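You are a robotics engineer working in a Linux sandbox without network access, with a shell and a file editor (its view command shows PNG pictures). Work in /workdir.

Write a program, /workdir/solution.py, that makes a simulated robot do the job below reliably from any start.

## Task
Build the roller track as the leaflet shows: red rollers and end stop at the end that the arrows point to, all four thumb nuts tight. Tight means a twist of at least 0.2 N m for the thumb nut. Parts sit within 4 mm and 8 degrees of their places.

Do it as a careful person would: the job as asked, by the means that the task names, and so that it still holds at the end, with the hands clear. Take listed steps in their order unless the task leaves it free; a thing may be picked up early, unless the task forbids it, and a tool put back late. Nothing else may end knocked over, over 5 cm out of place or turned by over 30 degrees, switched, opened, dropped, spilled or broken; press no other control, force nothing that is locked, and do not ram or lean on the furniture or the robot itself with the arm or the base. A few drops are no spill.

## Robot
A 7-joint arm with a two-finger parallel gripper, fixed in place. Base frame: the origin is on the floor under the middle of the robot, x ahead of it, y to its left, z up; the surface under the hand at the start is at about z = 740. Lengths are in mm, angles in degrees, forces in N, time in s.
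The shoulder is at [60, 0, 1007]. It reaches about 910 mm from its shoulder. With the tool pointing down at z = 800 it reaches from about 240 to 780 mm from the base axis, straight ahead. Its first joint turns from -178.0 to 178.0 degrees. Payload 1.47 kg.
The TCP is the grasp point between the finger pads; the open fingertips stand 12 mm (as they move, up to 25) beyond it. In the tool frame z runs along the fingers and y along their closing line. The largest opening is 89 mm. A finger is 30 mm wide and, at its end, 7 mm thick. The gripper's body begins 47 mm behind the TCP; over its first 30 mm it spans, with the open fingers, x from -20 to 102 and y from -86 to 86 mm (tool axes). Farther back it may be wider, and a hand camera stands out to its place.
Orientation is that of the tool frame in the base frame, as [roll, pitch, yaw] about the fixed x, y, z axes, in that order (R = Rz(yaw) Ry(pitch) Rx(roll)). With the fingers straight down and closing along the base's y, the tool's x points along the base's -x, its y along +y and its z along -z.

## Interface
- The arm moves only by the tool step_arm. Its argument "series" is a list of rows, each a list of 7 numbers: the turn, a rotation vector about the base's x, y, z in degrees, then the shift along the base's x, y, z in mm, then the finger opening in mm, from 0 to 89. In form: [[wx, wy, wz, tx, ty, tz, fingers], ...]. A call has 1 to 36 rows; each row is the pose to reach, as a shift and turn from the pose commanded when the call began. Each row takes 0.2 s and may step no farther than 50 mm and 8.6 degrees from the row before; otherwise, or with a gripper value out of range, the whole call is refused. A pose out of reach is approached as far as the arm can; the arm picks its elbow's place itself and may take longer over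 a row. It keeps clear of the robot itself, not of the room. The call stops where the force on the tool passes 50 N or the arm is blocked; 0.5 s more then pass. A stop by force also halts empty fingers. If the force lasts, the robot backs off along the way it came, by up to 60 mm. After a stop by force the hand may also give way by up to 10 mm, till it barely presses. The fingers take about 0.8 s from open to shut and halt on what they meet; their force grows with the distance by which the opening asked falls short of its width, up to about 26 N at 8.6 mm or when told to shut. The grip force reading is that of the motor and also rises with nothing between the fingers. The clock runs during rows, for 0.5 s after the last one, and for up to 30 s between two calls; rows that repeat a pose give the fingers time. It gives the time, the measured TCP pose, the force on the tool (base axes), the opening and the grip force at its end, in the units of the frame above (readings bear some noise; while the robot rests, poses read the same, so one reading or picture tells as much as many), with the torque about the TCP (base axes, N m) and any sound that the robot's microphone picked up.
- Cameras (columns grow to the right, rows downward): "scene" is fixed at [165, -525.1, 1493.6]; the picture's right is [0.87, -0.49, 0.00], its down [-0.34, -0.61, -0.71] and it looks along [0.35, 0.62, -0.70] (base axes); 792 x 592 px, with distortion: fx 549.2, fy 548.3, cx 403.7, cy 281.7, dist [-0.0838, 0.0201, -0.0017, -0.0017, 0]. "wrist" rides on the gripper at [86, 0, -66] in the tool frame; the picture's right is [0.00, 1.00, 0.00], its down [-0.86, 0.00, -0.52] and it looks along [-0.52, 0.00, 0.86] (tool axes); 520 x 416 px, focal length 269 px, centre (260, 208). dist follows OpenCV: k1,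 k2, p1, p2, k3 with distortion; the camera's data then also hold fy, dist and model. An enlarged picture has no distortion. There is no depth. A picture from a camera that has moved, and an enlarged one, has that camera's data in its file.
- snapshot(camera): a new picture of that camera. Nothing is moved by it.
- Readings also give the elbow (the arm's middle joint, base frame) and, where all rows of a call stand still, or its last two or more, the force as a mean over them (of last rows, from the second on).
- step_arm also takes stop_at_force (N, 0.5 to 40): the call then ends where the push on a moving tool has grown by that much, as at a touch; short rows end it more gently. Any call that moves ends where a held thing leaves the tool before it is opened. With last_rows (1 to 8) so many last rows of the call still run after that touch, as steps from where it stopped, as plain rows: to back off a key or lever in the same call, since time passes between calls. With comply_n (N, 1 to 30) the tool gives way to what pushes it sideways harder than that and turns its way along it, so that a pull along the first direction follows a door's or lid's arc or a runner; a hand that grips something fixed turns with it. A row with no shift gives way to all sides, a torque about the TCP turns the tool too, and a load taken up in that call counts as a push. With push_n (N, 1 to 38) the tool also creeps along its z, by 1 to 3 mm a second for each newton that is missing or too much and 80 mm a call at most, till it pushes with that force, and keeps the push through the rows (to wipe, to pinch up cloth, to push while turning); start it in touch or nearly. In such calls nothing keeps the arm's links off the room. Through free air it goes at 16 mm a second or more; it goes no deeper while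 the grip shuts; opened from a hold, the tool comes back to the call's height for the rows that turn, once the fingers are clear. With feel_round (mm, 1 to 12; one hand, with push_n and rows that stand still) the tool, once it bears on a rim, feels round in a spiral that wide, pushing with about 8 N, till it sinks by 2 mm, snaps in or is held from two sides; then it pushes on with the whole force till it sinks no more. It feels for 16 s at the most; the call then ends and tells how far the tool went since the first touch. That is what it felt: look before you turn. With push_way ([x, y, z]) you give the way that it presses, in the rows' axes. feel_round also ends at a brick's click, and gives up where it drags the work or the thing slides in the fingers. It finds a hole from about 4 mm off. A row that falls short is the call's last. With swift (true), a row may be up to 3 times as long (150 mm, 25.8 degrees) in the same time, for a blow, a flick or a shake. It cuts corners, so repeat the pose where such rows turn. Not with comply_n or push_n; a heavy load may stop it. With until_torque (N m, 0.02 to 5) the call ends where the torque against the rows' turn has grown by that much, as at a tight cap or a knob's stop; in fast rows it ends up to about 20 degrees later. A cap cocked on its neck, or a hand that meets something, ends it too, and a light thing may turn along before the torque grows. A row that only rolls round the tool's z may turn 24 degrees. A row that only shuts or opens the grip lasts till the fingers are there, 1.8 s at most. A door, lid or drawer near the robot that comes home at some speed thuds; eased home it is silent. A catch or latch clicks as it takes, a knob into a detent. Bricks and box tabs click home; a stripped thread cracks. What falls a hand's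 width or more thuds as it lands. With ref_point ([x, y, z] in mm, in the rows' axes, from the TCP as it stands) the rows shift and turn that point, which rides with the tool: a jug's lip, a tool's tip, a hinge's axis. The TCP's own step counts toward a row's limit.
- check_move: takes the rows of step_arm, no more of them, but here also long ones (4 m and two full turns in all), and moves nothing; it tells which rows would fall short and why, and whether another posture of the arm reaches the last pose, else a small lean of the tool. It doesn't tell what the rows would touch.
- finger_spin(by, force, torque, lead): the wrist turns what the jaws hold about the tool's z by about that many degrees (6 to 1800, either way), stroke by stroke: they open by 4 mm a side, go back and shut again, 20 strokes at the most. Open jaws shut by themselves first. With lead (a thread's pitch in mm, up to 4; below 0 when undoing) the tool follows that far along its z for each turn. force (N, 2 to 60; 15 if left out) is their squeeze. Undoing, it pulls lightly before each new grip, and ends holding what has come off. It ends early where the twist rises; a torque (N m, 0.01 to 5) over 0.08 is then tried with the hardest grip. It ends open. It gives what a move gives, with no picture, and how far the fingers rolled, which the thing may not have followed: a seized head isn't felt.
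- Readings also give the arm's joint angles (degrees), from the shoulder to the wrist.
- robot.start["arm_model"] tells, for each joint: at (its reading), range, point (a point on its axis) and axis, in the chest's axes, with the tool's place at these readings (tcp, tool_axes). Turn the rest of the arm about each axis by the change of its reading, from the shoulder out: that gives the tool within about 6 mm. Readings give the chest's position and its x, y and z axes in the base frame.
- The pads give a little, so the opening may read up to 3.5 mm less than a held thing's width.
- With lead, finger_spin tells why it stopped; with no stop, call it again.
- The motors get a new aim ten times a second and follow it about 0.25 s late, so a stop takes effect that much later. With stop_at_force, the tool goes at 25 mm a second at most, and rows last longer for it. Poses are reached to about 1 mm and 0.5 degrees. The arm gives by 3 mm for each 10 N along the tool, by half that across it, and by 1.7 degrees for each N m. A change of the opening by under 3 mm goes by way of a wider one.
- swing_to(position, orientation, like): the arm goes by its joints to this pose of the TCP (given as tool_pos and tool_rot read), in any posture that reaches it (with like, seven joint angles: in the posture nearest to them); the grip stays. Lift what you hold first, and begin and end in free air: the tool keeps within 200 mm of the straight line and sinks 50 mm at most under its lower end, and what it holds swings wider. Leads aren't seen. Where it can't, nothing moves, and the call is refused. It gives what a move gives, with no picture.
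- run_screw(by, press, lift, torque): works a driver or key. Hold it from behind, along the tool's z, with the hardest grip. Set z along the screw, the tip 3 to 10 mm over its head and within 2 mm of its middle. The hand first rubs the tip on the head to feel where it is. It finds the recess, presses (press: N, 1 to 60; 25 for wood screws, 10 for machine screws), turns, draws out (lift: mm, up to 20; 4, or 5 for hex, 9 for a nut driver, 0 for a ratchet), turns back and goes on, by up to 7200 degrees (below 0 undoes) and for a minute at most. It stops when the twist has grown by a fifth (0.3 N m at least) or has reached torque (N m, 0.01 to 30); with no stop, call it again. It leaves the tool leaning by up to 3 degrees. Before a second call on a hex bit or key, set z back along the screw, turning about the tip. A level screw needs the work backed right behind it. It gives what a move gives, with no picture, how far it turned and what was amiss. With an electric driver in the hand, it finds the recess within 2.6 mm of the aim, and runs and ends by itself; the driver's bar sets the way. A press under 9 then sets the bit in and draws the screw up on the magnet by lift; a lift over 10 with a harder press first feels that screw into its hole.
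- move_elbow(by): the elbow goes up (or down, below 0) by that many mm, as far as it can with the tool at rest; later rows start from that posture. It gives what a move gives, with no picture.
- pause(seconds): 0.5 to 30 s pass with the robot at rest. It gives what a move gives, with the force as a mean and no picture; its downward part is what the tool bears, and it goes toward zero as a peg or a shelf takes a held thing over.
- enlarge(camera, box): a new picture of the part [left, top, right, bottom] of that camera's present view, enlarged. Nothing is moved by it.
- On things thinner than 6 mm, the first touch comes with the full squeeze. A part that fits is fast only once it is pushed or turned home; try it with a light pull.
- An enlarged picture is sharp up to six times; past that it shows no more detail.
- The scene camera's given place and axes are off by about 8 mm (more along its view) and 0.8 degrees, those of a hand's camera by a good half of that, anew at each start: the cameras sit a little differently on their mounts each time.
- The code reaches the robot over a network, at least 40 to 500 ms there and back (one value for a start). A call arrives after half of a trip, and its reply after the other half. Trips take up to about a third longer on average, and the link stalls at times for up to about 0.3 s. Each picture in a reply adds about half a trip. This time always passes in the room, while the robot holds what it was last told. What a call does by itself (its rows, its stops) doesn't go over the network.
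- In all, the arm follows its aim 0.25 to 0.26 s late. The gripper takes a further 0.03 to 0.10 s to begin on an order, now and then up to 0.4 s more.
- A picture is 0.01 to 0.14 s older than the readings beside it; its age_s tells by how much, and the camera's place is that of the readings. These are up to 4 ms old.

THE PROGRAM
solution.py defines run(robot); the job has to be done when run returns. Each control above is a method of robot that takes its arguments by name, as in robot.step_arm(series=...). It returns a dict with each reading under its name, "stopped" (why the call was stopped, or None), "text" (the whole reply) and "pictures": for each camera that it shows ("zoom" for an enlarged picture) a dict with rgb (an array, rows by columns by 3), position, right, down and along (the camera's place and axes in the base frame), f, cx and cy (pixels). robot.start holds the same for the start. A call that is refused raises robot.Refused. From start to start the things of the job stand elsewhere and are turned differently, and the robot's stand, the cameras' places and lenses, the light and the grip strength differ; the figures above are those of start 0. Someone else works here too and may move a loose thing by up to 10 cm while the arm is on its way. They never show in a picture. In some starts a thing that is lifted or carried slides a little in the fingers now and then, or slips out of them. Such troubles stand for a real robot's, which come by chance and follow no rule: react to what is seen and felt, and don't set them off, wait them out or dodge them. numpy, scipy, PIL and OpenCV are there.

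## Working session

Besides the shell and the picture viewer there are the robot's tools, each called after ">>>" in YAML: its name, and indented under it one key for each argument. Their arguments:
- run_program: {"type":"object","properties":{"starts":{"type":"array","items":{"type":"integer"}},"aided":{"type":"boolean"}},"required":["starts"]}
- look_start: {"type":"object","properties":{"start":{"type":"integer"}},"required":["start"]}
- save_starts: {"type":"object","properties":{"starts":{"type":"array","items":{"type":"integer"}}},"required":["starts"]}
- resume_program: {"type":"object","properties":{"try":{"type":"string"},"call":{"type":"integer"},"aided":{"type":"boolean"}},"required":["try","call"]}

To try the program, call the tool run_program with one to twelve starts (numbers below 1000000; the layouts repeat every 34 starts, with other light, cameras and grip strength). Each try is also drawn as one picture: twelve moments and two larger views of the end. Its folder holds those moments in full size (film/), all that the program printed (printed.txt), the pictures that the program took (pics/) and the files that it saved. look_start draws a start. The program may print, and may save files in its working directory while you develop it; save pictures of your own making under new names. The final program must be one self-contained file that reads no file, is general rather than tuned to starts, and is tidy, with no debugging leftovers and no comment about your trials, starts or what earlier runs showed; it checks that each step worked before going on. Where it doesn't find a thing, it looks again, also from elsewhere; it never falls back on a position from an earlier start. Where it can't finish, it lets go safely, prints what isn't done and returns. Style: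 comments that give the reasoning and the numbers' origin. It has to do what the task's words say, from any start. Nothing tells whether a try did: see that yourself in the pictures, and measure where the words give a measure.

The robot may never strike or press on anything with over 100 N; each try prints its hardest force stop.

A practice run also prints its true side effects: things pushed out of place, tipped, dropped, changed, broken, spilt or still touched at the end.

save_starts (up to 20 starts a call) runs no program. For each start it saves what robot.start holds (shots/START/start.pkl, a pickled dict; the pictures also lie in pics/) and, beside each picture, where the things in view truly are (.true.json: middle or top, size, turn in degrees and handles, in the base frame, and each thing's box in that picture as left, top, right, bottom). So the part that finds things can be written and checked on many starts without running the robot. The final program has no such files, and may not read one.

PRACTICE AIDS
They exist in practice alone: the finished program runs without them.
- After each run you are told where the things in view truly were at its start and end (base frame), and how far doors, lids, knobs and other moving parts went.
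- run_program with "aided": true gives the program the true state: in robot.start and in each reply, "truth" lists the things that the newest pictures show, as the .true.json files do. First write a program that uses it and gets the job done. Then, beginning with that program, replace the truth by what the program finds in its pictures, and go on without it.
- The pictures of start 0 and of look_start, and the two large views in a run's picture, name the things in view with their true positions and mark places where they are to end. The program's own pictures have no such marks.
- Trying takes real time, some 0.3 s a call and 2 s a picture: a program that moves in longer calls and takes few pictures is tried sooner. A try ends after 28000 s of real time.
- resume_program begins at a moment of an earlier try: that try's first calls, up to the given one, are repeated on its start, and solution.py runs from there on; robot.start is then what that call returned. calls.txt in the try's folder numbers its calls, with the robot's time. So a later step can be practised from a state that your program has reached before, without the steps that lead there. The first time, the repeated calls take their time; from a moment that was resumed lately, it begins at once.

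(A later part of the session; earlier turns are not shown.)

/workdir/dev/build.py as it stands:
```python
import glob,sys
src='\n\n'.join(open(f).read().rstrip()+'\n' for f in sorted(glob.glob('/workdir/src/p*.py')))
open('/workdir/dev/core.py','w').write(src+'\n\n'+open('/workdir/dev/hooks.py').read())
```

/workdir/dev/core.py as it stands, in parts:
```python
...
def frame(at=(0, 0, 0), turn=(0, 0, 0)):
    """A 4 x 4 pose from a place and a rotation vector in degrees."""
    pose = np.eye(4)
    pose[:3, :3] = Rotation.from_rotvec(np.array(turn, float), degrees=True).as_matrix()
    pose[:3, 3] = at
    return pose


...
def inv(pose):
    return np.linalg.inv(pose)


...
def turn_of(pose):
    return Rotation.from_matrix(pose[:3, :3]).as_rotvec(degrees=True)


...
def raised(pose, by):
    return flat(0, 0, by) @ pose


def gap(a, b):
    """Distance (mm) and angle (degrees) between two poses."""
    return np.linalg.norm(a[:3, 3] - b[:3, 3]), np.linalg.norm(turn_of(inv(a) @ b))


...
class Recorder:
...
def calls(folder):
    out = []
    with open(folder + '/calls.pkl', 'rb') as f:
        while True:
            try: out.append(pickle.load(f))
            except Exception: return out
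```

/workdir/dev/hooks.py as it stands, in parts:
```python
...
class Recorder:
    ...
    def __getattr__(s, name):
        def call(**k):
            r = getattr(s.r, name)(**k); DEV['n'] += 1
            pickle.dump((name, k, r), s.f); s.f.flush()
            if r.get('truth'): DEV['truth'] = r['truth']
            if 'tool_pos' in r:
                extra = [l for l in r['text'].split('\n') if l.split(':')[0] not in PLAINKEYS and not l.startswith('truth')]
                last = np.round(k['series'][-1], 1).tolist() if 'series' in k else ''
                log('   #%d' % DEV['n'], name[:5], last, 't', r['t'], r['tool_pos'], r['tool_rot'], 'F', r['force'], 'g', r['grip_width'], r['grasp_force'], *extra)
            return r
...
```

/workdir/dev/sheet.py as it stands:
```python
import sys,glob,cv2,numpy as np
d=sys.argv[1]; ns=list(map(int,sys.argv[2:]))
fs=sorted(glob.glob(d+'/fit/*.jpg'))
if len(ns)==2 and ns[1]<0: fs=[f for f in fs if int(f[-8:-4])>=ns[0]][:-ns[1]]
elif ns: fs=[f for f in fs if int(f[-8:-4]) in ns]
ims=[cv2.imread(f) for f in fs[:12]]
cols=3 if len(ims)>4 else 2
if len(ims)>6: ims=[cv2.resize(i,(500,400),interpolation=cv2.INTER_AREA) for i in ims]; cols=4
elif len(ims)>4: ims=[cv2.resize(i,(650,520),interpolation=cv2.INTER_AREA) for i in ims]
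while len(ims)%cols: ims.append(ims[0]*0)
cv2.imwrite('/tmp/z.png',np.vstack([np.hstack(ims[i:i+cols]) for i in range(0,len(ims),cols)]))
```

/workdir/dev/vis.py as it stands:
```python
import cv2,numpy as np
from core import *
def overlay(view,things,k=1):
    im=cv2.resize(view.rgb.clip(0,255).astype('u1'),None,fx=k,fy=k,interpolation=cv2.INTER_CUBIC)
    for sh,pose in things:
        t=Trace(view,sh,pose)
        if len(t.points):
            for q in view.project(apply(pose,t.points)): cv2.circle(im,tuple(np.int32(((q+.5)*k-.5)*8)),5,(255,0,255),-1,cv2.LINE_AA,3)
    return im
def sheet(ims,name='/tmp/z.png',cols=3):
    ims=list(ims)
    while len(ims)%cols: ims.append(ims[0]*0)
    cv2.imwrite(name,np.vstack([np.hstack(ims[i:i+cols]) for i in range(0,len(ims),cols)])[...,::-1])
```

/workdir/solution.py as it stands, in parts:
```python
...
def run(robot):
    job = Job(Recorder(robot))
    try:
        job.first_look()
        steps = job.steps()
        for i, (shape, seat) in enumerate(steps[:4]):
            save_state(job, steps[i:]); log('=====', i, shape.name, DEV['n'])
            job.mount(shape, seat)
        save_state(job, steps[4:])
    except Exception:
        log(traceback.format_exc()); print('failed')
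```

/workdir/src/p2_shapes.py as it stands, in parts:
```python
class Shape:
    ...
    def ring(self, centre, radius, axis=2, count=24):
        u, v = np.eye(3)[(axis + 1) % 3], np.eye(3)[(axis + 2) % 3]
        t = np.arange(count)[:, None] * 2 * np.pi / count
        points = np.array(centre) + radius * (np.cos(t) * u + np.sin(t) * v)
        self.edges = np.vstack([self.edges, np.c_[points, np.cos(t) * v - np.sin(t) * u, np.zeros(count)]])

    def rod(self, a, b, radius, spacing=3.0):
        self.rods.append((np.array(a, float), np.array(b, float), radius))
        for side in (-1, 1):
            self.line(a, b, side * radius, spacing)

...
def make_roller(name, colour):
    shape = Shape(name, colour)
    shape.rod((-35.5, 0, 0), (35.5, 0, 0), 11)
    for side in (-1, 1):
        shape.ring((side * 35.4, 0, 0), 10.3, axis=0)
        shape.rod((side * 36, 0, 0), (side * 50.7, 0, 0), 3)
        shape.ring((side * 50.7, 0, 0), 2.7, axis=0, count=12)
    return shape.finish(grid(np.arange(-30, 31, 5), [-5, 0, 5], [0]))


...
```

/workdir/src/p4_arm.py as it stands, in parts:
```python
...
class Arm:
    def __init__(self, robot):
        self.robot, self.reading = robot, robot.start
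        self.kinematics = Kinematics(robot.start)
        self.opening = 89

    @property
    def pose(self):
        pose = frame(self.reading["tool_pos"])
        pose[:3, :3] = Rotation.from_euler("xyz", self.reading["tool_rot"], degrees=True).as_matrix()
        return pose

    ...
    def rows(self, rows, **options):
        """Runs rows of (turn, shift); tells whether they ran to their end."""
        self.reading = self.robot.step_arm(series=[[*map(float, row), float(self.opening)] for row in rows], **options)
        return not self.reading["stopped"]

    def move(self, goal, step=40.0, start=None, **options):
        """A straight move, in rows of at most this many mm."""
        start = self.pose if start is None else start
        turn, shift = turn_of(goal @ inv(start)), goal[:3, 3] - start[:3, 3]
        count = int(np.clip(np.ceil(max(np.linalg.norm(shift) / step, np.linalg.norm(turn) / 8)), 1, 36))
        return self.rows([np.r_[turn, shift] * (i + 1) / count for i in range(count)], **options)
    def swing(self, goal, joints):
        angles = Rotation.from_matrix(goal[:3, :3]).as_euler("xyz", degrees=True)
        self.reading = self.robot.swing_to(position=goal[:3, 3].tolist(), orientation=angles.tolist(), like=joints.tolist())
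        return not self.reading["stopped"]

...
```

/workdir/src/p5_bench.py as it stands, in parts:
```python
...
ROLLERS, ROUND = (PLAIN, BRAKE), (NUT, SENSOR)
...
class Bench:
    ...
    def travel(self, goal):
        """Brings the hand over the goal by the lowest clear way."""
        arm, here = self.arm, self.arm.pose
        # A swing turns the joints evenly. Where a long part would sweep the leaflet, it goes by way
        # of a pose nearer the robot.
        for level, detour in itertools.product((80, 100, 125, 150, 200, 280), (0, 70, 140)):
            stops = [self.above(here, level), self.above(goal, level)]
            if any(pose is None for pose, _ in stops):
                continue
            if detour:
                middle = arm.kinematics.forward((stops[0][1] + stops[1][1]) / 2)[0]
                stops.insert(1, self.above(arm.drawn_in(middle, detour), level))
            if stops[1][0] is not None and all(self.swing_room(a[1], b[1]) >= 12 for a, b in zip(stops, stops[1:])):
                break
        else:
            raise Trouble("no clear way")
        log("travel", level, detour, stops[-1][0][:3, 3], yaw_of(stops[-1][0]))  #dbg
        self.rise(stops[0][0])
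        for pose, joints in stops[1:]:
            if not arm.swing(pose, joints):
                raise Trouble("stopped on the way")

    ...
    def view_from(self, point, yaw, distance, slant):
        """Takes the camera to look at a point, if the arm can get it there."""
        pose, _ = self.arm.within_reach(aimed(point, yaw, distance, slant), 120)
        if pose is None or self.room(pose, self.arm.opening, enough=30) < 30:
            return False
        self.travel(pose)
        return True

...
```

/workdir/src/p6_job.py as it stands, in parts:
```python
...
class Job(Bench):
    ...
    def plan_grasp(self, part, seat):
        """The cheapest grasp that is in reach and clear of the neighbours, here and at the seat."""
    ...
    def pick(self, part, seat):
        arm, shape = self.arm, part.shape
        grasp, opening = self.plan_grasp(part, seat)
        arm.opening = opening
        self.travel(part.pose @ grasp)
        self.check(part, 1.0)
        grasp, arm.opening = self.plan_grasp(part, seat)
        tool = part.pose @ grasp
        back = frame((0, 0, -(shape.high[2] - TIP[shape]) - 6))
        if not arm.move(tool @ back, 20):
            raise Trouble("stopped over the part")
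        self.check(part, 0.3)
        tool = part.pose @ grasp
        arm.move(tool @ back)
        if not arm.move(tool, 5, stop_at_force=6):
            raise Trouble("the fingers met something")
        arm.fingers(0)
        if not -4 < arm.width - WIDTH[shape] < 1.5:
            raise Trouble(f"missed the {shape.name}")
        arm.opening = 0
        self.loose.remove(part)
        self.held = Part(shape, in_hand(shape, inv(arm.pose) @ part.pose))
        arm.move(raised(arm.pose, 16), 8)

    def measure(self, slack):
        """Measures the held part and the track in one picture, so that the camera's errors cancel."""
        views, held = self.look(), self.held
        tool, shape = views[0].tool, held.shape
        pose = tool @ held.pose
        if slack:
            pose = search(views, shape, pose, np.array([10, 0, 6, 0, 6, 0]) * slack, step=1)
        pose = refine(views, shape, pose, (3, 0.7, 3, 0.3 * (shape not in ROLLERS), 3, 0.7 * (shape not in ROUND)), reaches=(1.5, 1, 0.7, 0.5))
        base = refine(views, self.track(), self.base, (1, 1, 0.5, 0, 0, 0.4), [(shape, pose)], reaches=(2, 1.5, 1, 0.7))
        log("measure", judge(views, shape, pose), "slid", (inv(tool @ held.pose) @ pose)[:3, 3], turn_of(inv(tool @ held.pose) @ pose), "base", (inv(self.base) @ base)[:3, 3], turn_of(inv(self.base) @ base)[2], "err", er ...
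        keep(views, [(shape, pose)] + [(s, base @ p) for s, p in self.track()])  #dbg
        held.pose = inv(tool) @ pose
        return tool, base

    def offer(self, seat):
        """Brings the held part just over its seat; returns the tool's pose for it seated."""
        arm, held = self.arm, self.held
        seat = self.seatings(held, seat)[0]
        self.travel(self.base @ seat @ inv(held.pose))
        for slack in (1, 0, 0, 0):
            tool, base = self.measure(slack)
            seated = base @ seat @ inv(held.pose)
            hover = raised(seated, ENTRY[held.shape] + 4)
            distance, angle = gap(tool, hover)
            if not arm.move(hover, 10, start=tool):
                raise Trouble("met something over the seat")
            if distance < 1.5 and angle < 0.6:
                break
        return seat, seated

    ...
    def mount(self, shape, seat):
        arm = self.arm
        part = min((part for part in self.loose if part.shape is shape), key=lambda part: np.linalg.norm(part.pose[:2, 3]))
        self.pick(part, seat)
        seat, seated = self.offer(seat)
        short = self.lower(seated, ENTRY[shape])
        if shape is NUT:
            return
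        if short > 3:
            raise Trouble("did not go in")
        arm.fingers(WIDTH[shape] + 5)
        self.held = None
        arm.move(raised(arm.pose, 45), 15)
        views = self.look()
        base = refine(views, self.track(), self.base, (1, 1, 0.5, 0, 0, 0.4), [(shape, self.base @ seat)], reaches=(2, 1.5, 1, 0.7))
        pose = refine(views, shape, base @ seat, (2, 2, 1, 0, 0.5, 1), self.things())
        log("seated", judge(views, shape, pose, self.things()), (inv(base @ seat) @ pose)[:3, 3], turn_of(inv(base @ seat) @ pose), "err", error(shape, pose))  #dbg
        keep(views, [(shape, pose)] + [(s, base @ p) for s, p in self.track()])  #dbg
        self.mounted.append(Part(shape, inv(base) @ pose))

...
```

View /tmp/z.png

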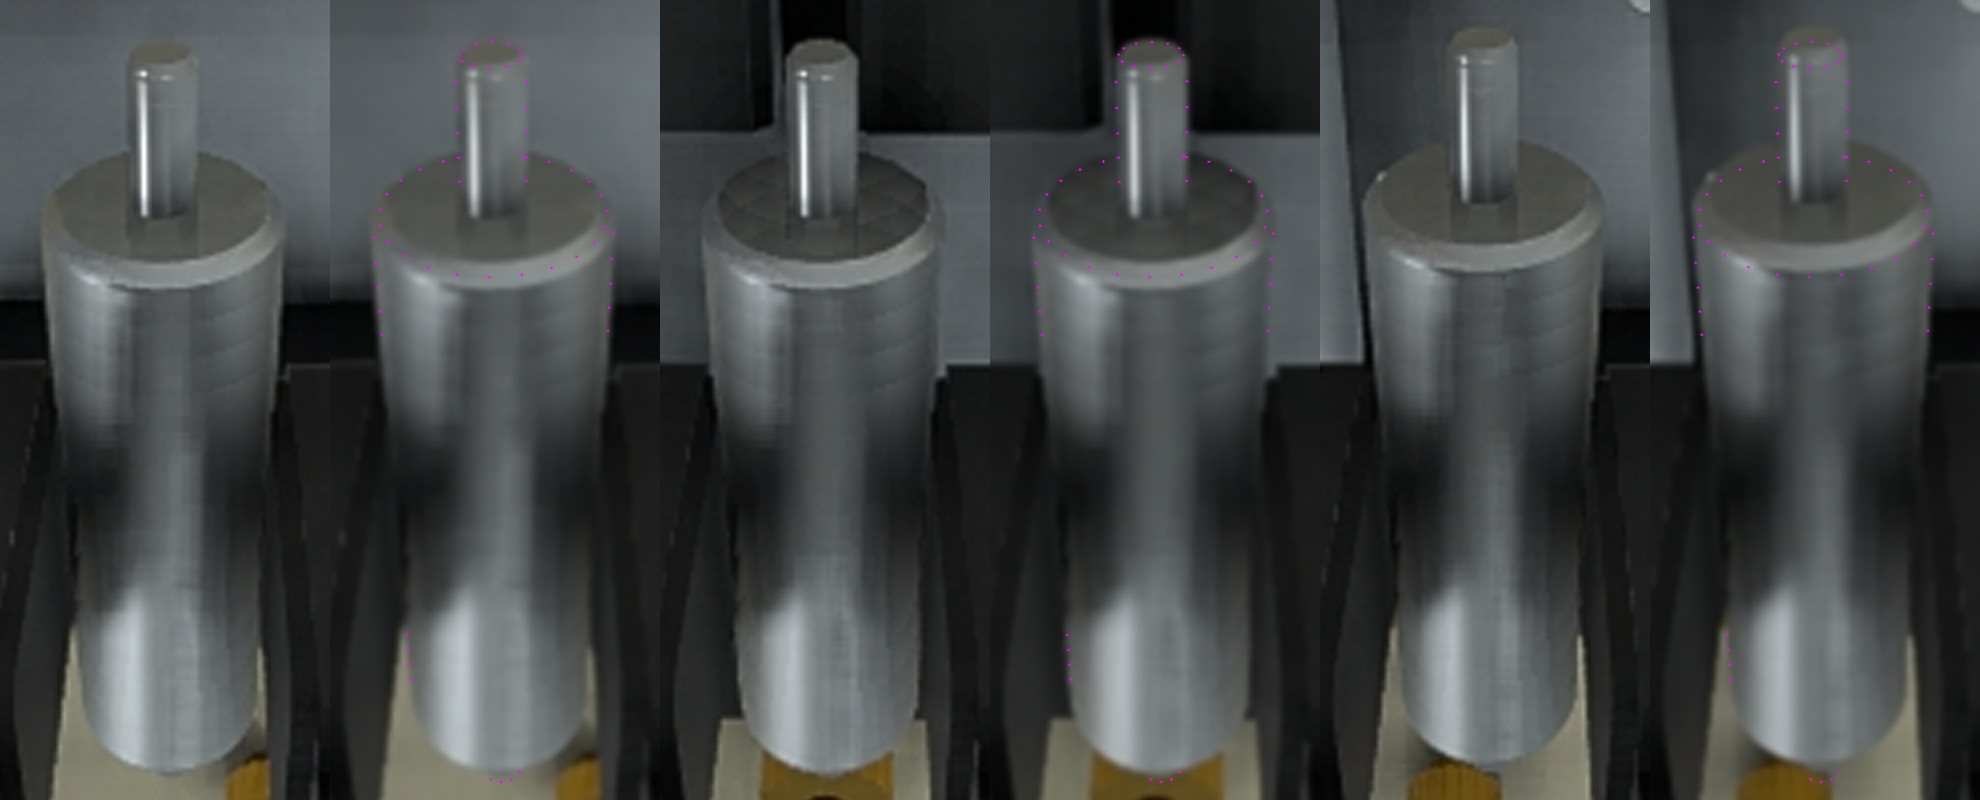

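```bash
cd /workdir && python3 - <<'E'
p='src/p2_shapes.py'; s=open(p).read()
s=s.replace('''    shape.rod((-35.5, 0, 0), (35.5, 0, 0), 11)
    for side in (-1, 1):
        shape.ring((side * 35.4, 0, 0), 10.3, axis=0)
        shape.rod((side * 36, 0, 0), (side * 50.7, 0, 0), 3)
        shape.ring((side * 50.7, 0, 0), 2.7, axis=0, count=12)
''','''    shape.rod((-34.7, 0, 0), (34.7, 0, 0), 11)
    for side in (-1, 1):
        shape.ring((side * 34.7, 0, 0), 11, axis=0, count=32)
        shape.ring((side * 36, 0, 0), 9.7, axis=0, count=32)
        shape.rod((side * 36, 0, 0), (side * 50.5, 0, 0), 3)
        shape.ring((side * 51, 0, 0), 2.6, axis=0, count=12)
''')
open(p,'w').write(s)
p='src/p4_arm.py'; s=open(p).read()
s=s.replace('''        self.opening = 89

''','''        self.opening = 89
        # Rows count from the commanded pose. The arm lands about 0.5 mm beside it, anew with each
        # move, so goals are measured from the aim: making up for the last miss would add a second.
        self.aim = self.pose

''',1)
s=s.replace('''        return not self.reading["stopped"]

    def move(self, goal, step=40.0, start=None, **options):
        """A straight move, in rows of at most this many mm."""
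        start = self.pose if start is None else start
        turn, shift = turn_of(goal @ inv(start)), goal[:3, 3] - start[:3, 3]
''','''        goal = frame(turn=rows[-1][:3]) @ self.aim
        goal[:3, 3] = self.aim[:3, 3] + rows[-1][3:]
        return self.arrived(goal)

    def arrived(self, goal):
        self.aim = self.pose if self.reading["stopped"] else goal
        return not self.reading["stopped"]

    def move(self, goal, step=40.0, **options):
        """A straight move, in rows of at most this many mm."""
        turn, shift = turn_of(goal @ inv(self.aim)), goal[:3, 3] - self.aim[:3, 3]
''')
s=s.replace('''like=joints.tolist())
        return not self.reading["stopped"]''','''like=joints.tolist())
        return self.arrived(goal)''')
open(p,'w').write(s)
p='src/p6_job.py'; s=open(p).read()
s=s.replace("        arm.move(tool @ back)\n","")
s=s.replace("arm.move(raised(arm.pose, 16), 8)","arm.move(raised(arm.aim, 16), 8)").replace("arm.move(raised(arm.pose, 45), 15)","arm.move(raised(arm.aim, 45), 15)")
s=s.replace("distance, angle = gap(tool, hover)","distance, angle = gap(arm.aim, hover)").replace("arm.move(hover, 10, start=tool)","arm.move(hover, 10)")
s=s.replace("        arm.opening = opening\n        self.travel","        self.travel").replace("grasp, opening = self.plan_grasp(part, seat)\n        self.travel","grasp, _ = self.plan_grasp(part, seat)\n        self.travel")
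s=s.replace("(3, 0.7, 3, 0.3 * (shape not in ROLLERS), 3,","(1.5, 0.7, 1.5, 0.3 * (shape not in ROLLERS), 2,")
open(p,'w').write(s)
p='src/p5_bench.py'; s=open(p).read()
s=s.replace("arm, here = self.arm, self.arm.pose","arm, here = self.arm, self.arm.aim")
open(p,'w').write(s)
p='dev/hooks.py'; s=open(p).read()
s=s.replace("extra = [l for l in","extra = [l[:28] if l.startswith('stopped in row') and 'as much as was asked' in l else l for l in")
open(p,'w').write(s)
E
sed -i 's/steps\[:4\]/steps[:13]/; s/steps\[4:\]/steps[13:]/' solution.py; python3 dev/build.py
```

```text
(no output)
```

>>> run_program:
  starts: [0]
  aided: true

```text
start 0: the program ran to its end; ended at 326 s after 256 calls; force stops 0; side effects: rt nut2 is still touched; picture: runs/007_start0/film.png
truly, at the start (base frame, mm): track base middle [612.0, 96.0, 772.0], turned -87.0 degrees; notched rail middle [565.0, 324.0, 755.0], turned 2.0 degrees; guide bar middle [589.0, 420.0, 753.0], turned -1.0 degrees; notched rail middle [550.0, 369.0, 755.0], turned 0.0 degrees; guide bar middle [551.0, 488.0, 753.0], turned -1.0 degrees; plain roller middle [424.0, -263.0, 759.0], turned 15.0 degrees; plain roller middle [465.0, -252.0, 759.0], turned 15.0 degrees; plain roller middle [546.0, -231.0, 759.0], turned 15.0 degrees; plain roller middle [587.0, -220.0, 759.0], turned 15.0 degrees; plain roller middle [668.0, -199.0, 759.0], turned 15.0 degrees; plain roller middle [708.0, -188.0, 759.0], turned 15.0 degrees; brake roller middle [505.0, -242.0, 759.0], turned 15.0 degrees; brake roller middle [627.0, -210.0, 759.0], turned 15.0 degrees; end stop middle [385.0, -31.0, 750.0], turned -176.0 degrees; sensor bridge middle [458.0, -55.0, 765.0], turned 29.0 degrees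; tray sensor middle [497.0, 264.0, 755.0], turned -83.0 degrees
truly, at the end (base frame, mm): track base middle [612.0, 96.0, 772.0], turned -87.0 degrees; notched rail middle [660.0, 98.0, 765.0], turned -87.0 degrees; guide bar middle [660.0, 98.0, 794.0], turned -88.0 degrees; notched rail middle [565.0, 94.0, 765.0], turned -87.0 degrees; guide bar middle [565.0, 94.0, 794.0], turned -87.0 degrees; plain roller middle [607.0, 216.0, 771.0], turned 93.0 degrees; plain roller middle [608.0, 181.0, 771.0], turned 93.0 degrees; plain roller middle [610.0, 147.0, 771.0], turned 93.0 degrees; plain roller middle [611.0, 113.0, 771.0], turned 93.0 degrees; plain roller middle [613.0, 79.0, 771.0], turned 93.0 degrees; plain roller middle [615.0, 45.0, 771.0], turned 93.0 degrees; brake roller middle [618.0, -23.0, 771.0], turned 93.0 degrees; brake roller middle [617.0, 12.0, 771.0], turned 92.0 degrees; end stop middle [385.0, -31.0, 750.0], turned -176.0 degrees; sensor bridge middle [458.0, -55.0, 765.0], turned 29.0 degrees; tray sensor middle [497.0, 264.0, 755.0], turned -83.0 degrees
```

```bash
cd /workdir && grep -E "^(=====|measure|lower|seated)" runs/007_start0/dev.log | cut -c1-170; tail -16 runs/007_start0/dev.log | cut -c1-200;  python3 dev/sheet.py runs/007_start0 222 -12
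```

```text
===== 0 notched rail 21
measure (0.79 0.99 0.70) slid [ 0.74 -0.07  0.91] [ 0.01 -0.09  0.23] base [ 0.4  -0.05 -0.07] -0.00 err [ 0.  -0.2  1.1  0.2]
measure (0.80 0.99 0.70) slid [-0.01  0.01  0.01] [-0.    0.    0.01] base [0.19 0.39 0.04] 0.03 err [-0.3  0.4  0.7  0.6]
lower 0.39 [-0.2, -0.2, -2.9] [0.01, 0.01, 0.01] [-0.26 -0.45 -0.39]
seated (0.77 0.95 0.49) [-0.64  0.63  0.28] [-0.   -0.08 -0.03] err [-0.3  0.7  0.9  0.7]
===== 1 notched rail 38
measure (0.83 0.99 0.70) slid [ 1.1  -0.23  1.02] [ 0.02 -0.05 -0.02] base [0.1  0.03 0.44] -0.09 err [-0.4  0.1  1.5 -0.1]
measure (0.84 0.99 0.70) slid [-0.01 -0.01 -0.  ] [-0.   -0.01  0.01] base [ 0.04 -0.62 -0.26] -0.05 err [-0.7  0.1  0.7  0.5]
lower 0.82 [1.4, -0.4, -1.8] [0.0, -0.01, 0.07] [ 0.25 -0.34 -0.82]
seated (0.80 1.00 0.49) [-0.42 -0.65 -0.07] [ 0.    0.07 -0.05] err [-0.4  0.6  0.7  0.6]
===== 2 plain roller 56
measure (0.50 0.62 1.00) slid [ 0.66 -0.32 -0.52] [-0.   -0.66  0.4 ] base [0.38 0.88 0.28] 0.10 err [-0.4  1.  -0.5  0.1]
measure (0.61 0.54 1.00) slid [ 0.06 -0.07  0.11] [ 0.   -0.23  0.05] base [-0.    0.62 -0.05] -0.08 err [-0.5  0.6 -0.   0.1]
lower 0.11 [-0.6, 0.3, 1.0] [-0.02, 0.04, 0.0] [ 0.85 -0.24 -0.1 ]
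seated (0.77 1.00 1.00) [-1.44 -0.96  0.35] [-0.   -0.24  0.1 ] err [ 0.6  1.   1.2 -0.2]
===== 3 plain roller 74
measure (0.45 0.46 1.00) slid [-2.04  0.35  1.89] [0.   1.06 0.24] base [ 0.5  -1.1  -0.49] -0.10 err [1.2 0.3 2.4 0.1]
measure (0.53 0.59 1.00) slid [ 0.41  0.3  -0.61] [ 0.   -0.6  -0.31] base [0.29 0.27 0.17] 0.00 err [1.2 0.8 1.8 0.1]
measure (0.55 0.64 1.00) slid [ 0.45 -0.02 -0.42] [ 0.   -0.27 -0.03] base [0.32 0.45 0.07] -0.06 err [ 0.3  0.9  0.9 -0.3]
lower 0.53 [1.2, -0.2, 0.1] [0.01, -0.07, 0.01] [ 0.79 -0.42 -0.53]
seated (0.76 1.00 1.00) [-0.22 -0.1   0.37] [-0.   -0.15  0.08] err [ 0.7  0.1  1.2 -0.2]
===== 4 red roller 94
measure (0.66 1.00 1.00) slid [ 0.29 -0.77 -0.49] [-0.   -0.6   0.38] base [-0.16 -0.32 -0.03] -0.09 err [-1.   0.7 -0.8  0.1]
measure (0.70 1.00 1.00) slid [-0.42  0.    0.43] [0.   0.07 0.02] base [ 0.06 -0.5  -0.12] -0.02 err [-0.3  0.6 -0.3 -0. ]
lower -0.23 [0.5, 0.1, 0.8] [-0.02, 0.06, -0.04] [ 0.16 -0.08  0.24]
seated (0.77 1.00 1.00) [-0.35 -0.29  0.28] [-0.   -0.21  0.31] err [ 0.7  0.7  1.2 -0. ]
===== 5 plain roller 112
measure (0.53 0.56 1.00) slid [-0.16 -0.38  0.04] [-0.   -0.48  0.19] base [-1.    0.03 -0.31] 0.01 err [0.1 0.6 0.6 0.2]
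measure (0.59 0.62 1.00) slid [-0.02 -0.11 -0.08] [-0.    0.01 -0.09] base [0.38 0.26 0.2 ] -0.01 err [-0.1  0.5 -0.  -0.1]
measure (0.58 0.59 1.00) slid [ 0.01 -0.   -0.02] [-0.    0.02 -0.01] base [0.21 0.26 0.06] 0.00 err [-0.6  0.1  0.8 -0.1]
lower -0.43 [-0.1, -1.0, 0.2] [0.01, 0.05, 0.0] [-0.06 -0.04  0.43]
seated (0.74 1.00 1.00) [-0.54 -0.15  0.42] [-0.   -0.19  0.12] err [ 0.4  0.1  1.4 -0.2]
===== 6 plain roller 132
measure (0.53 0.64 1.00) slid [ 0.4   0.41 -0.66] [-0.   -0.65  0.08] base [-0.12  0.09  0.  ] -0.04 err [-0.3  0.6 -0.1 -0.1]
measure (0.62 0.72 1.00) slid [-0.2   0.04  0.35] [ 0.   -0.01  0.07] base [ 0.32 -0.21  0.13] 0.11 err [-0.7  0.7  0.7 -0.1]
lower -0.39 [0.0, 0.8, 1.3] [0.02, 0.05, 0.0] [-0.02 -0.17  0.39]
seated (0.75 1.00 1.00) [-0.39  0.01  0.34] [ 0.   -0.16  0.  ] err [ 1.2  0.3  1.4 -0.2]
===== 7 red roller 150
measure (0.71 1.00 1.00) slid [-0.51 -0.31  0.21] [ 0.   -0.24  0.28] base [-0.06 -0.29  0.04] 0.04 err [-0.6  0.8  0.9 -0.1]
measure (0.72 1.00 1.00) slid [ 0.03 -0.06 -0.05] [-0.   -0.14  0.01] base [ 0.05 -0.35 -0.16] 0.08 err [ 0.1  0.5  0.7 -0.1]
lower 0.27 [-0.1, 0.0, 0.5] [0.01, 0.08, 0.0] [ 0.63 -0.2  -0.26]
seated (0.76 1.00 1.00) [-0.79 -0.32  0.37] [ 0.   -0.28  0.11] err [-0.3  0.2  1.  -0.1]
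===== 8 plain roller 168
measure (0.51 0.62 1.00) slid [ 0.63 -0.38 -0.57] [-0.   -0.74  0.19] base [-0.47 -0.64 -0.96] 0.23 err [-0.3  0.1  0.3 -0. ]
measure (0.62 0.82 1.00) slid [-0.2  -0.05  0.23] [-0.    0.09 -0.01] base [ 0.12 -0.09 -0.19] 0.04 err [-0.9  0.4  0.3 -0.1]
lower 0.02 [0.9, 0.1, 0.4] [-0.02, 0.08, 0.02] [-0.42  0.25 -0.02]
seated (0.73 1.00 1.00) [-0.45 -0.04  0.55] [ 0.   -0.2   0.06] err [ 0.2  0.5  1.1 -0.2]
===== 9 plain roller 186
measure (0.48 0.67 1.00) slid [ 0.54 -0.1  -0.6 ] [-0.   -0.82  0.16] base [-0.17 -0.09  0.03] 0.07 err [-1.3  0.2 -0.3 -0.1]
measure (0.60 0.77 1.00) slid [-0.24 -0.04  0.26] [0.   0.12 0.07] base [ 0.02 -0.52 -0.08] 0.08 err [-0.5  0.3 -0.  -0.1]
lower -0.18 [0.2, 0.1, 0.6] [0.02, 0.09, 0.0] [ 0.3  -0.06  0.18]
seated (0.72 1.00 1.00) [-0.9  -0.44  0.52] [-0.   -0.23  0.17] err [ 0.   0.9  1.4 -0. ]
===== 10 guide bar 204
measure (0.94 0.88 0.70) slid [0.29 0.71 1.01] [-0.04 -0.05  0.08] base [ 1.56  0.28 -0.87] -0.19 err [-0.1  0.3  0.1 -0.1]
measure (0.94 0.89 0.70) slid [0.15 0.04 0.24] [-0.   -0.16  0.01] base [-0.09 -0.74 -0.27] 0.02 err [-0.8  0.5  1.1  0.5]
measure (0.94 0.89 0.70) slid [0.08 0.01 0.12] [-0.   -0.08  0.01] base [-0.2  -0.57 -0.23] 0.00 err [0.2 0.5 1.2 0.5]
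lower 0.67 [-0.2, -0.3, 0.8] [0.1, 0.0, -0.01] [ 0.01 -1.12 -0.67]
seated (0.88 1.00 0.70) [-0.33  0.66  0.49] [-0.   -0.09 -0.21] err [-0.6  0.8  0.2  0.5]
===== 11 guide bar 225
measure (0.94 0.86 0.70) slid [ 0.19 -0.05  0.52] [ 0.   -0.29  0.14] base [-1.09 -0.18 -0.78] 0.12 err [-0.2  1.   1.1 -0.1]
measure (0.94 0.84 0.70) slid [0.03 0.01 0.08] [-0.   -0.04  0.03] base [-0.2  -0.24 -0.37] 0.12 err [ 0.1 -0.3  1.3  0. ]
lower 0.91 [0.3, 0.5, -0.1] [-0.01, -0.02, 0.02] [ 0.62 -0.5  -0.91]
seated (0.86 1.00 0.71) [0.58 0.23 0.17] [-0.   -0.01  0.32] err [ 0.1 -0.3 -0.5  0.1]
===== 12 thumb nut 242
measure (0.87 1.00 1.00) slid [0.11 0.23 0.18] [-0.01  0.12  0.  ] base [-0.2  -0.05 -0.33] 0.06 err [nan nan nan nan]
measure (0.89 1.00 1.00) slid [0.19 0.01 0.16] [-0.    0.06  0.  ] base [-0.03 -0.04 -0.46] 0.04 err [nan nan nan nan]
lower 7.54 [0.0, 0.7, 0.6] [0.04, 0.02, -0.01] [-0.13 -0.59 -7.54]
check thumb nut 0.78 1.00 1.00 moved [0.18 1.24 0.06] [-0. -0.  0.] err [nan nan nan nan]
grasp 0.00 38 [ 0.   -0.   29.02] [ -0.   0. -90.]
   #245 step_ [-0.0, -0.0, 0.0, 0.2, 1.2, -58.2, 38.0] t 312.20 [401.8, 185.8, 787.7] [179.9, -0.1, -89.9] F [-0.1, 0.1, 0.2] g 38.40 0.10
check thumb nut 0.78 1.00 1.00 moved [-0.06  0.05  0.07] [ 0. -0. -0.] err [nan nan nan nan]
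   #247 step_ [0.0, -0.0, -0.0, -0.1, 0.1, -17.8, 38.0] t 313.90 [402.2, 185.1, 770.0] [180.0, 0.0, -89.9] F [1.0, -0.3, 0.3] g 38.40 0.00
   #248 step_ [0.0, 0.0, 0.0, 0.0, 0.0, 0.0, 0.0] t 315.10 [402.0, 185.1, 769.8] [179.9, -0.1, -89.9] F [-0.7, 0.4, -0.8] g 25.70 25.40
   #249 step_ [0.0, 0.0, -0.0, 0.0, 0.0, 16.0, 0.0] t 316.20 [400.2, 185.8, 786.1] [180.0, 0.0, -89.9] F [0.5, 0.6, 0.3] g 25.70 26.50
travel 80 0 [656.07 166.25 849.73] -87.31
   #250 step_ [0.0, 0.0, -0.0, 0.0, 0.0, 64.7, 0.0] t 318.30 [400.9, 185.3, 849.1] [179.9, 0.0, -89.9] F [0.2, -0.5, 0.0] g 25.70 26.00
   #251 swing  t 321.00 [655.5, 166.8, 850.6] [-179.9, -0.1, -87.6] F [-0.4, 0.7, -0.6] g 25.70 26.50
measure (0.87 1.00 1.00) slid [0.11 0.23 0.18] [-0.01  0.12  0.  ] base [-0.2  -0.05 -0.33] 0.06 err [nan nan nan nan]
   #253 step_ [-0.1, -0.0, 0.1, -0.4, 0.4, -10.8, 0.0] t 322.60 [654.9, 166.7, 838.8] [179.9, -0.2, -87.0] F [0.6, 0.4, -0.5] g 25.70 25.80
measure (0.89 1.00 1.00) slid [0.19 0.01 0.16] [-0.    0.06  0.  ] base [-0.03 -0.04 -0.46] 0.04 err [nan nan nan nan]
   #255 step_ [-0.1, -0.0, -0.0, 0.0, 0.0, -0.3, 0.0] t 323.90 [655.1, 166.7, 839.2] [179.9, -0.1, -87.1] F [-0.2, -0.5, -0.2] g 25.70 26.00
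   #256 step_ [0.0, 0.0, 0.0, 0.0, 0.0, -16.0, 0.0] t 325.50 [656.3, 166.9, 833.2] [179.9, -0.1, -87.1] F [0.0, 0.7, 0.6] g 25.70 26.20 stopped in row 5: the force 
lower 7.54 [0.0, 0.7, 0.6] [0.04, 0.02, -0.01] [-0.13 -0.59 -7.54]
```

View /tmp/z.png

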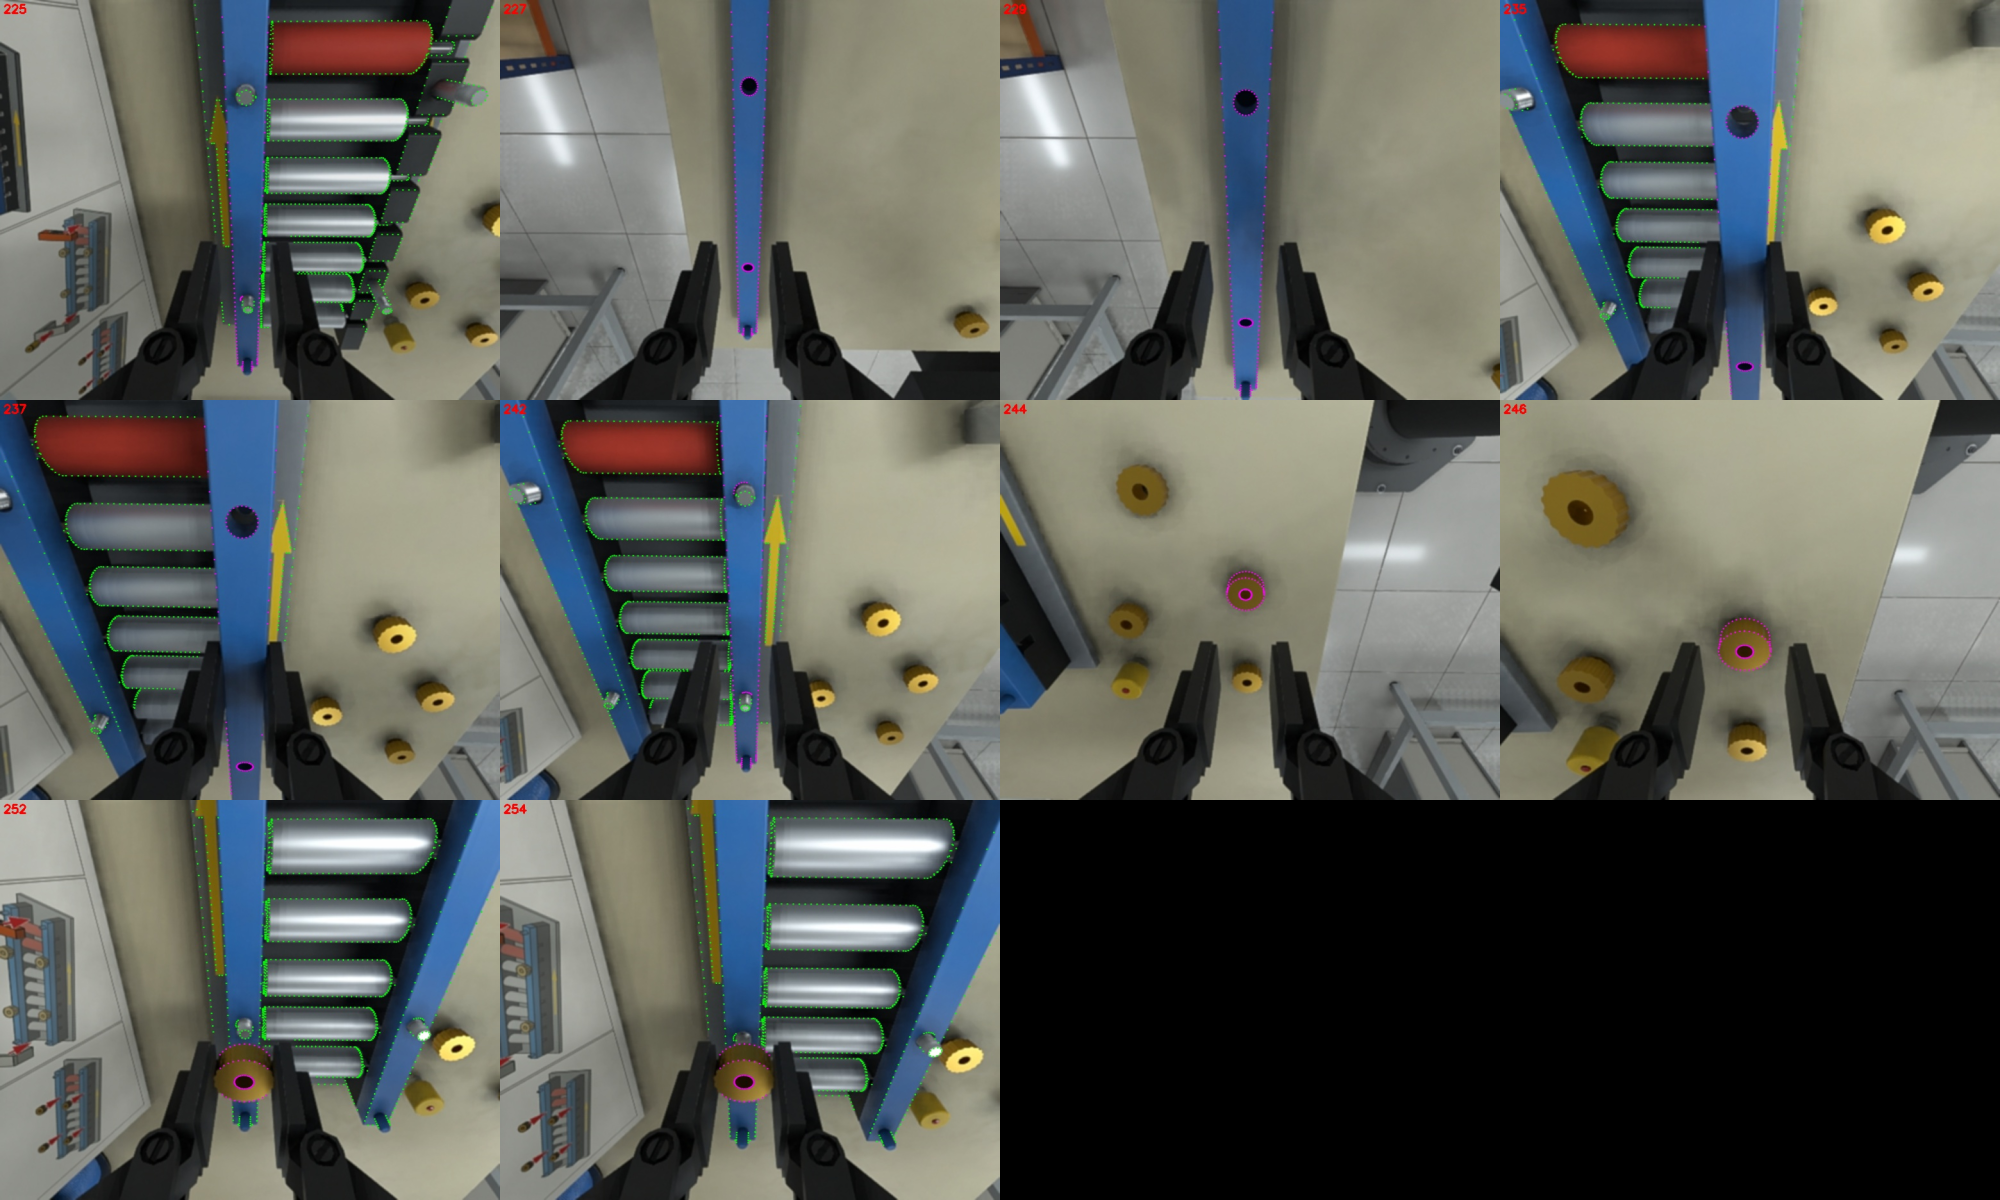

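```bash
cd /workdir && cp solution.py dev/sol_seq.py && cat > solution.py <<'E'
import sys
sys.path.insert(0, '/workdir/dev')
from core import *
def run(robot):
    r = Recorder(robot)
    print(robot.start['text'])
    for by in (360, 720, 1800, 720):
        a = r.finger_spin(by=by, force=15, torque=0.3, lead=1.25)
        print(a['text'][:900])
        p = r.enlarge(camera='wrist', box=[170, 200, 350, 344])
        print([t for t in p.get('truth', []) if 'nut' in t['name']])
        if a['stopped']: break
E
```

```text
(no output)
```

>>> resume_program:
  try: "runs/007_start0"
  call: 256
  aided: true

```text
start 0: the program ran to its end; ended at 518 s after 8 calls; force stops 0; side effects: none; picture: runs/008_start0/film.png
truly, at the start (base frame, mm): track base middle [612.0, 96.0, 772.0], turned -87.0 degrees; notched rail middle [565.0, 324.0, 755.0], turned 2.0 degrees; guide bar middle [589.0, 420.0, 753.0], turned -1.0 degrees; notched rail middle [550.0, 369.0, 755.0], turned 0.0 degrees; guide bar middle [551.0, 488.0, 753.0], turned -1.0 degrees; plain roller middle [424.0, -263.0, 759.0], turned 15.0 degrees; plain roller middle [465.0, -252.0, 759.0], turned 15.0 degrees; plain roller middle [546.0, -231.0, 759.0], turned 15.0 degrees; plain roller middle [587.0, -220.0, 759.0], turned 15.0 degrees; plain roller middle [668.0, -199.0, 759.0], turned 15.0 degrees; plain roller middle [708.0, -188.0, 759.0], turned 15.0 degrees; brake roller middle [505.0, -242.0, 759.0], turned 15.0 degrees; brake roller middle [627.0, -210.0, 759.0], turned 15.0 degrees; end stop middle [385.0, -31.0, 750.0], turned -176.0 degrees; sensor bridge middle [458.0, -55.0, 765.0], turned 29.0 degrees; tray sensor middle [497.0, 264.0, 755.0], turned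 -83.0 degrees
truly, at the end (base frame, mm): track base middle [612.0, 96.0, 772.0], turned -87.0 degrees; notched rail middle [660.0, 98.0, 765.0], turned -88.0 degrees; guide bar middle [660.0, 98.0, 793.0], turned -88.0 degrees; notched rail middle [565.0, 94.0, 765.0], turned -88.0 degrees; guide bar middle [565.0, 93.0, 794.0], turned -87.0 degrees; plain roller middle [608.0, 216.0, 771.0], turned 93.0 degrees; plain roller middle [608.0, 182.0, 771.0], turned 93.0 degrees; plain roller middle [610.0, 148.0, 771.0], turned 93.0 degrees; plain roller middle [612.0, 113.0, 771.0], turned 93.0 degrees; plain roller middle [614.0, 80.0, 771.0], turned 93.0 degrees; plain roller middle [615.0, 46.0, 771.0], turned 93.0 degrees; brake roller middle [618.0, -23.0, 771.0], turned 93.0 degrees; brake roller middle [616.0, 12.0, 771.0], turned 93.0 degrees; end stop middle [385.0, -31.0, 750.0], turned -176.0 degrees; sensor bridge middle [458.0, -55.0, 765.0], turned 29.0 degrees; tray sensor middle [497.0, 264.0, 755.0], turned -83.0 degrees
t: 321.3
tool_pos: [656.4, 166.5, 832.8]
tool_rot: [179.9, -0.2, -87.4]
force: [-0.6, 0.0, 0.6]
moment: [-0.04, -0.01, 0.01]
grip_width: 26.2
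grasp_force: 25.5
joint angles: [16.6, 36.8, -1.3, 87.7, 0.7, 55.7, 102.6]
elbow: [270.1, 64.8, 1210.7]
joints allow a turn about the tool's z of: [100.0, -310.0]
chest position: [0.0, -0.0, 1007.1]
chest axes: [[1.0, 0.0, 0.0], [0.0, 1.0, 0.0], [0.0, 0.0, 1.0]]
stopped in row 6: the force on the tool changed by as much as was asked; the commanded pose now lies on the row's line, as far along as the tool got
t: 348.4
tool_pos: [656.3, 167.1, 832.0]
tool_rot: [179.3, -0.2, -87.5]
force: [0.0, 0.1, -0.3]
mean force: [-0.16, -0.57, 0.17]
moment: [0.02, -0.01, 0.03]
grip_width: 38.9
grasp_force: 0.0
joint angles: [20.9, 37.5, -6.7, 86.8, 4.8, 56.7, 100.4]
elbow: [268.8, 74.5, 1209.5]
chest position: [0.0, -0.0, 1007.1]
chest axes: [[1.0, 0.0, 0.0], [0.0, 1.0, 0.0], [0.0, 0.0, 1.0]]
fingers rolled: 360.0
strokes: 3
[]
t: 397.8
tool_pos: [656.8, 165.8, 829.9]
tool_rot: [178.7, -0.5, -87.6]
force: [0.3, -0.1, -0.7]
mean force: [-0.29, 0.07, 0.07]
moment: [0.01, 0.02, -0.06]
grip_width: 38.9
grasp_force: 0.1
joint angles: [24.4, 38.6, -11.5, 85.9, 8.3, 57.7, 98.3]
elbow: [266.2, 79.7, 1201.9]
chest position: [0.0, -0.0, 1007.1]
chest axes: [[1.0, 0.0, 0.0], [0.0, 1.0, 0.0], [0.0, 0.0, 1.0]]
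fingers rolled: 720.0
strokes: 5
[]
t: 458.5
tool_pos: [656.5, 165.3, 827.6]
tool_rot: [179.4, -1.4, -158.1]
force: [0.9, -0.7, 0.4]
mean force: [0.11, 0.08, 0.04]
moment: [0.01, 0.0, 0.03]
grip_width: 39.7
grasp_force: 0.1
joint angles: [34.7, 41.3, -25.9, 85.3, 20.0, 59.6, 161.9]
elbow: [261.2, 110.5, 1195.2]
chest position: [0.0, -0.0, 1007.1]
chest axes: [[1.0, 0.0, 0.0], [0.0, 1.0, 0.0], [0.0, 0.0, 1.0]]
fingers rolled: 970.0
strokes: 6
[]
t: 517.5
tool_pos: [656.5, 166.8, 827.5]
tool_rot: [-178.5, 0.2, 108.1]
force: [-0.1, 0.2, 1.1]
mean force: [-0.21, 0.06, -0.14]
moment: [0.01, 0.01, 0.0]
grip_width: 38.6
grasp_force: 0.0
joint angles: [-1.3, 40.6, 22.6, 85.4, -17.2, 58.9, -82.4]
elbow: [288.0, 16.2, 1197.1]
chest position: [0.0, -0.0, 1007.1]
chest axes: [[1.0, 0.0, 0.0], [0.0, 1.0, 0.0], [0.0, 0.0, 1.0]]
fingers rolled: 304.0
strokes: 7
stopped: the twist at the wrist rose to the torque asked for
[]
```

```bash
cd /workdir && ls runs/008_start0 runs/008_start0/pics; tail -12 runs/008_start0/calls.txt | cut -c1-200; python3 - <<'E'
import sys; sys.path[:0]=['/workdir/dev']
from vis import *
C=calls('runs/008_start0')
for n,k,r in C:
    if n=='finger_spin': print({a:b for a,b in r.items() if a not in('text','truth','pictures','chest axes','chest position')})
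sheet([r['pictures']['zoom']['rgb'] for n,k,r in C if n=='enlarge'],cols=4)
E
```

```text
runs/008_start0:
calls.pkl
calls.txt
dev.log
film
film.png
fit
pics
printed.txt
solution.py

runs/008_start0/pics:
294_zoom.json
294_zoom.png
297_zoom.json
297_zoom.png
300_zoom.json
300_zoom.png
303_zoom.json
303_zoom.png
253 318.2 s step_arm
254 318.3 s snapshot
255 319.5 s step_arm
256 321.3 s step_arm
257 348.4 s finger_spin
258 348.5 s enlarge
259 397.8 s finger_spin
260 397.9 s enlarge
261 458.5 s finger_spin
262 458.7 s enlarge
263 517.5 s finger_spin
264 517.7 s enlarge
{'stopped': None, 't': 348.4, 'tool_pos': [656.3, 167.1, 832.0], 'tool_rot': [179.3, -0.2, -87.5], 'force': [0.0, 0.1, -0.3], 'mean force': [-0.16, -0.57, 0.17], 'moment': [0.02, -0.01, 0.03], 'grip_width': 38.9, 'grasp_force': 0.0, 'joint angles': [20.9, 37.5, -6.7, 86.8, 4.8, 56.7, 100.4], 'elbow': [268.8, 74.5, 1209.5], 'fingers rolled': 360.0, 'strokes': 3}
{'stopped': None, 't': 397.8, 'tool_pos': [656.8, 165.8, 829.9], 'tool_rot': [178.7, -0.5, -87.6], 'force': [0.3, -0.1, -0.7], 'mean force': [-0.29, 0.07, 0.07], 'moment': [0.01, 0.02, -0.06], 'grip_width': 38.9, 'grasp_force': 0.1, 'joint angles': [24.4, 38.6, -11.5, 85.9, 8.3, 57.7, 98.3], 'elbow': [266.2, 79.7, 1201.9], 'fingers rolled': 720.0, 'strokes': 5}
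{'stopped': None, 't': 458.5, 'tool_pos': [656.5, 165.3, 827.6], 'tool_rot': [179.4, -1.4, -158.1], 'force': [0.9, -0.7, 0.4], 'mean force': [0.11, 0.08, 0.04], 'moment': [0.01, 0.0, 0.03], 'grip_width': 39.7, 'grasp_force': 0.1, 'joint angles': [34.7, 41.3, -25.9, 85.3, 20.0, 59.6, 161.9], 'elbow': [261.2, 110.5, 1195.2], 'fingers rolled': 970.0, 'strokes': 6}
{'stopped': 'the twist at the wrist rose to the torque asked for', 't': 517.5, 'tool_pos': [656.5, 166.8, 827.5], 'tool_rot': [-178.5, 0.2, 108.1], 'force': [-0.1, 0.2, 1.1], 'mean force': [-0.21, 0.06, -0.14], 'moment': [0.01, 0.01, 0.0], 'grip_width': 38.6, 'grasp_force': 0.0, 'joint angles': [-1.3, 40.6, 22.6, 85.4, -17.2, 58.9, -82.4], 'elbow': [288.0, 16.2, 1197.1], 'fingers rolled': 304.0, 'strokes': 7}
```

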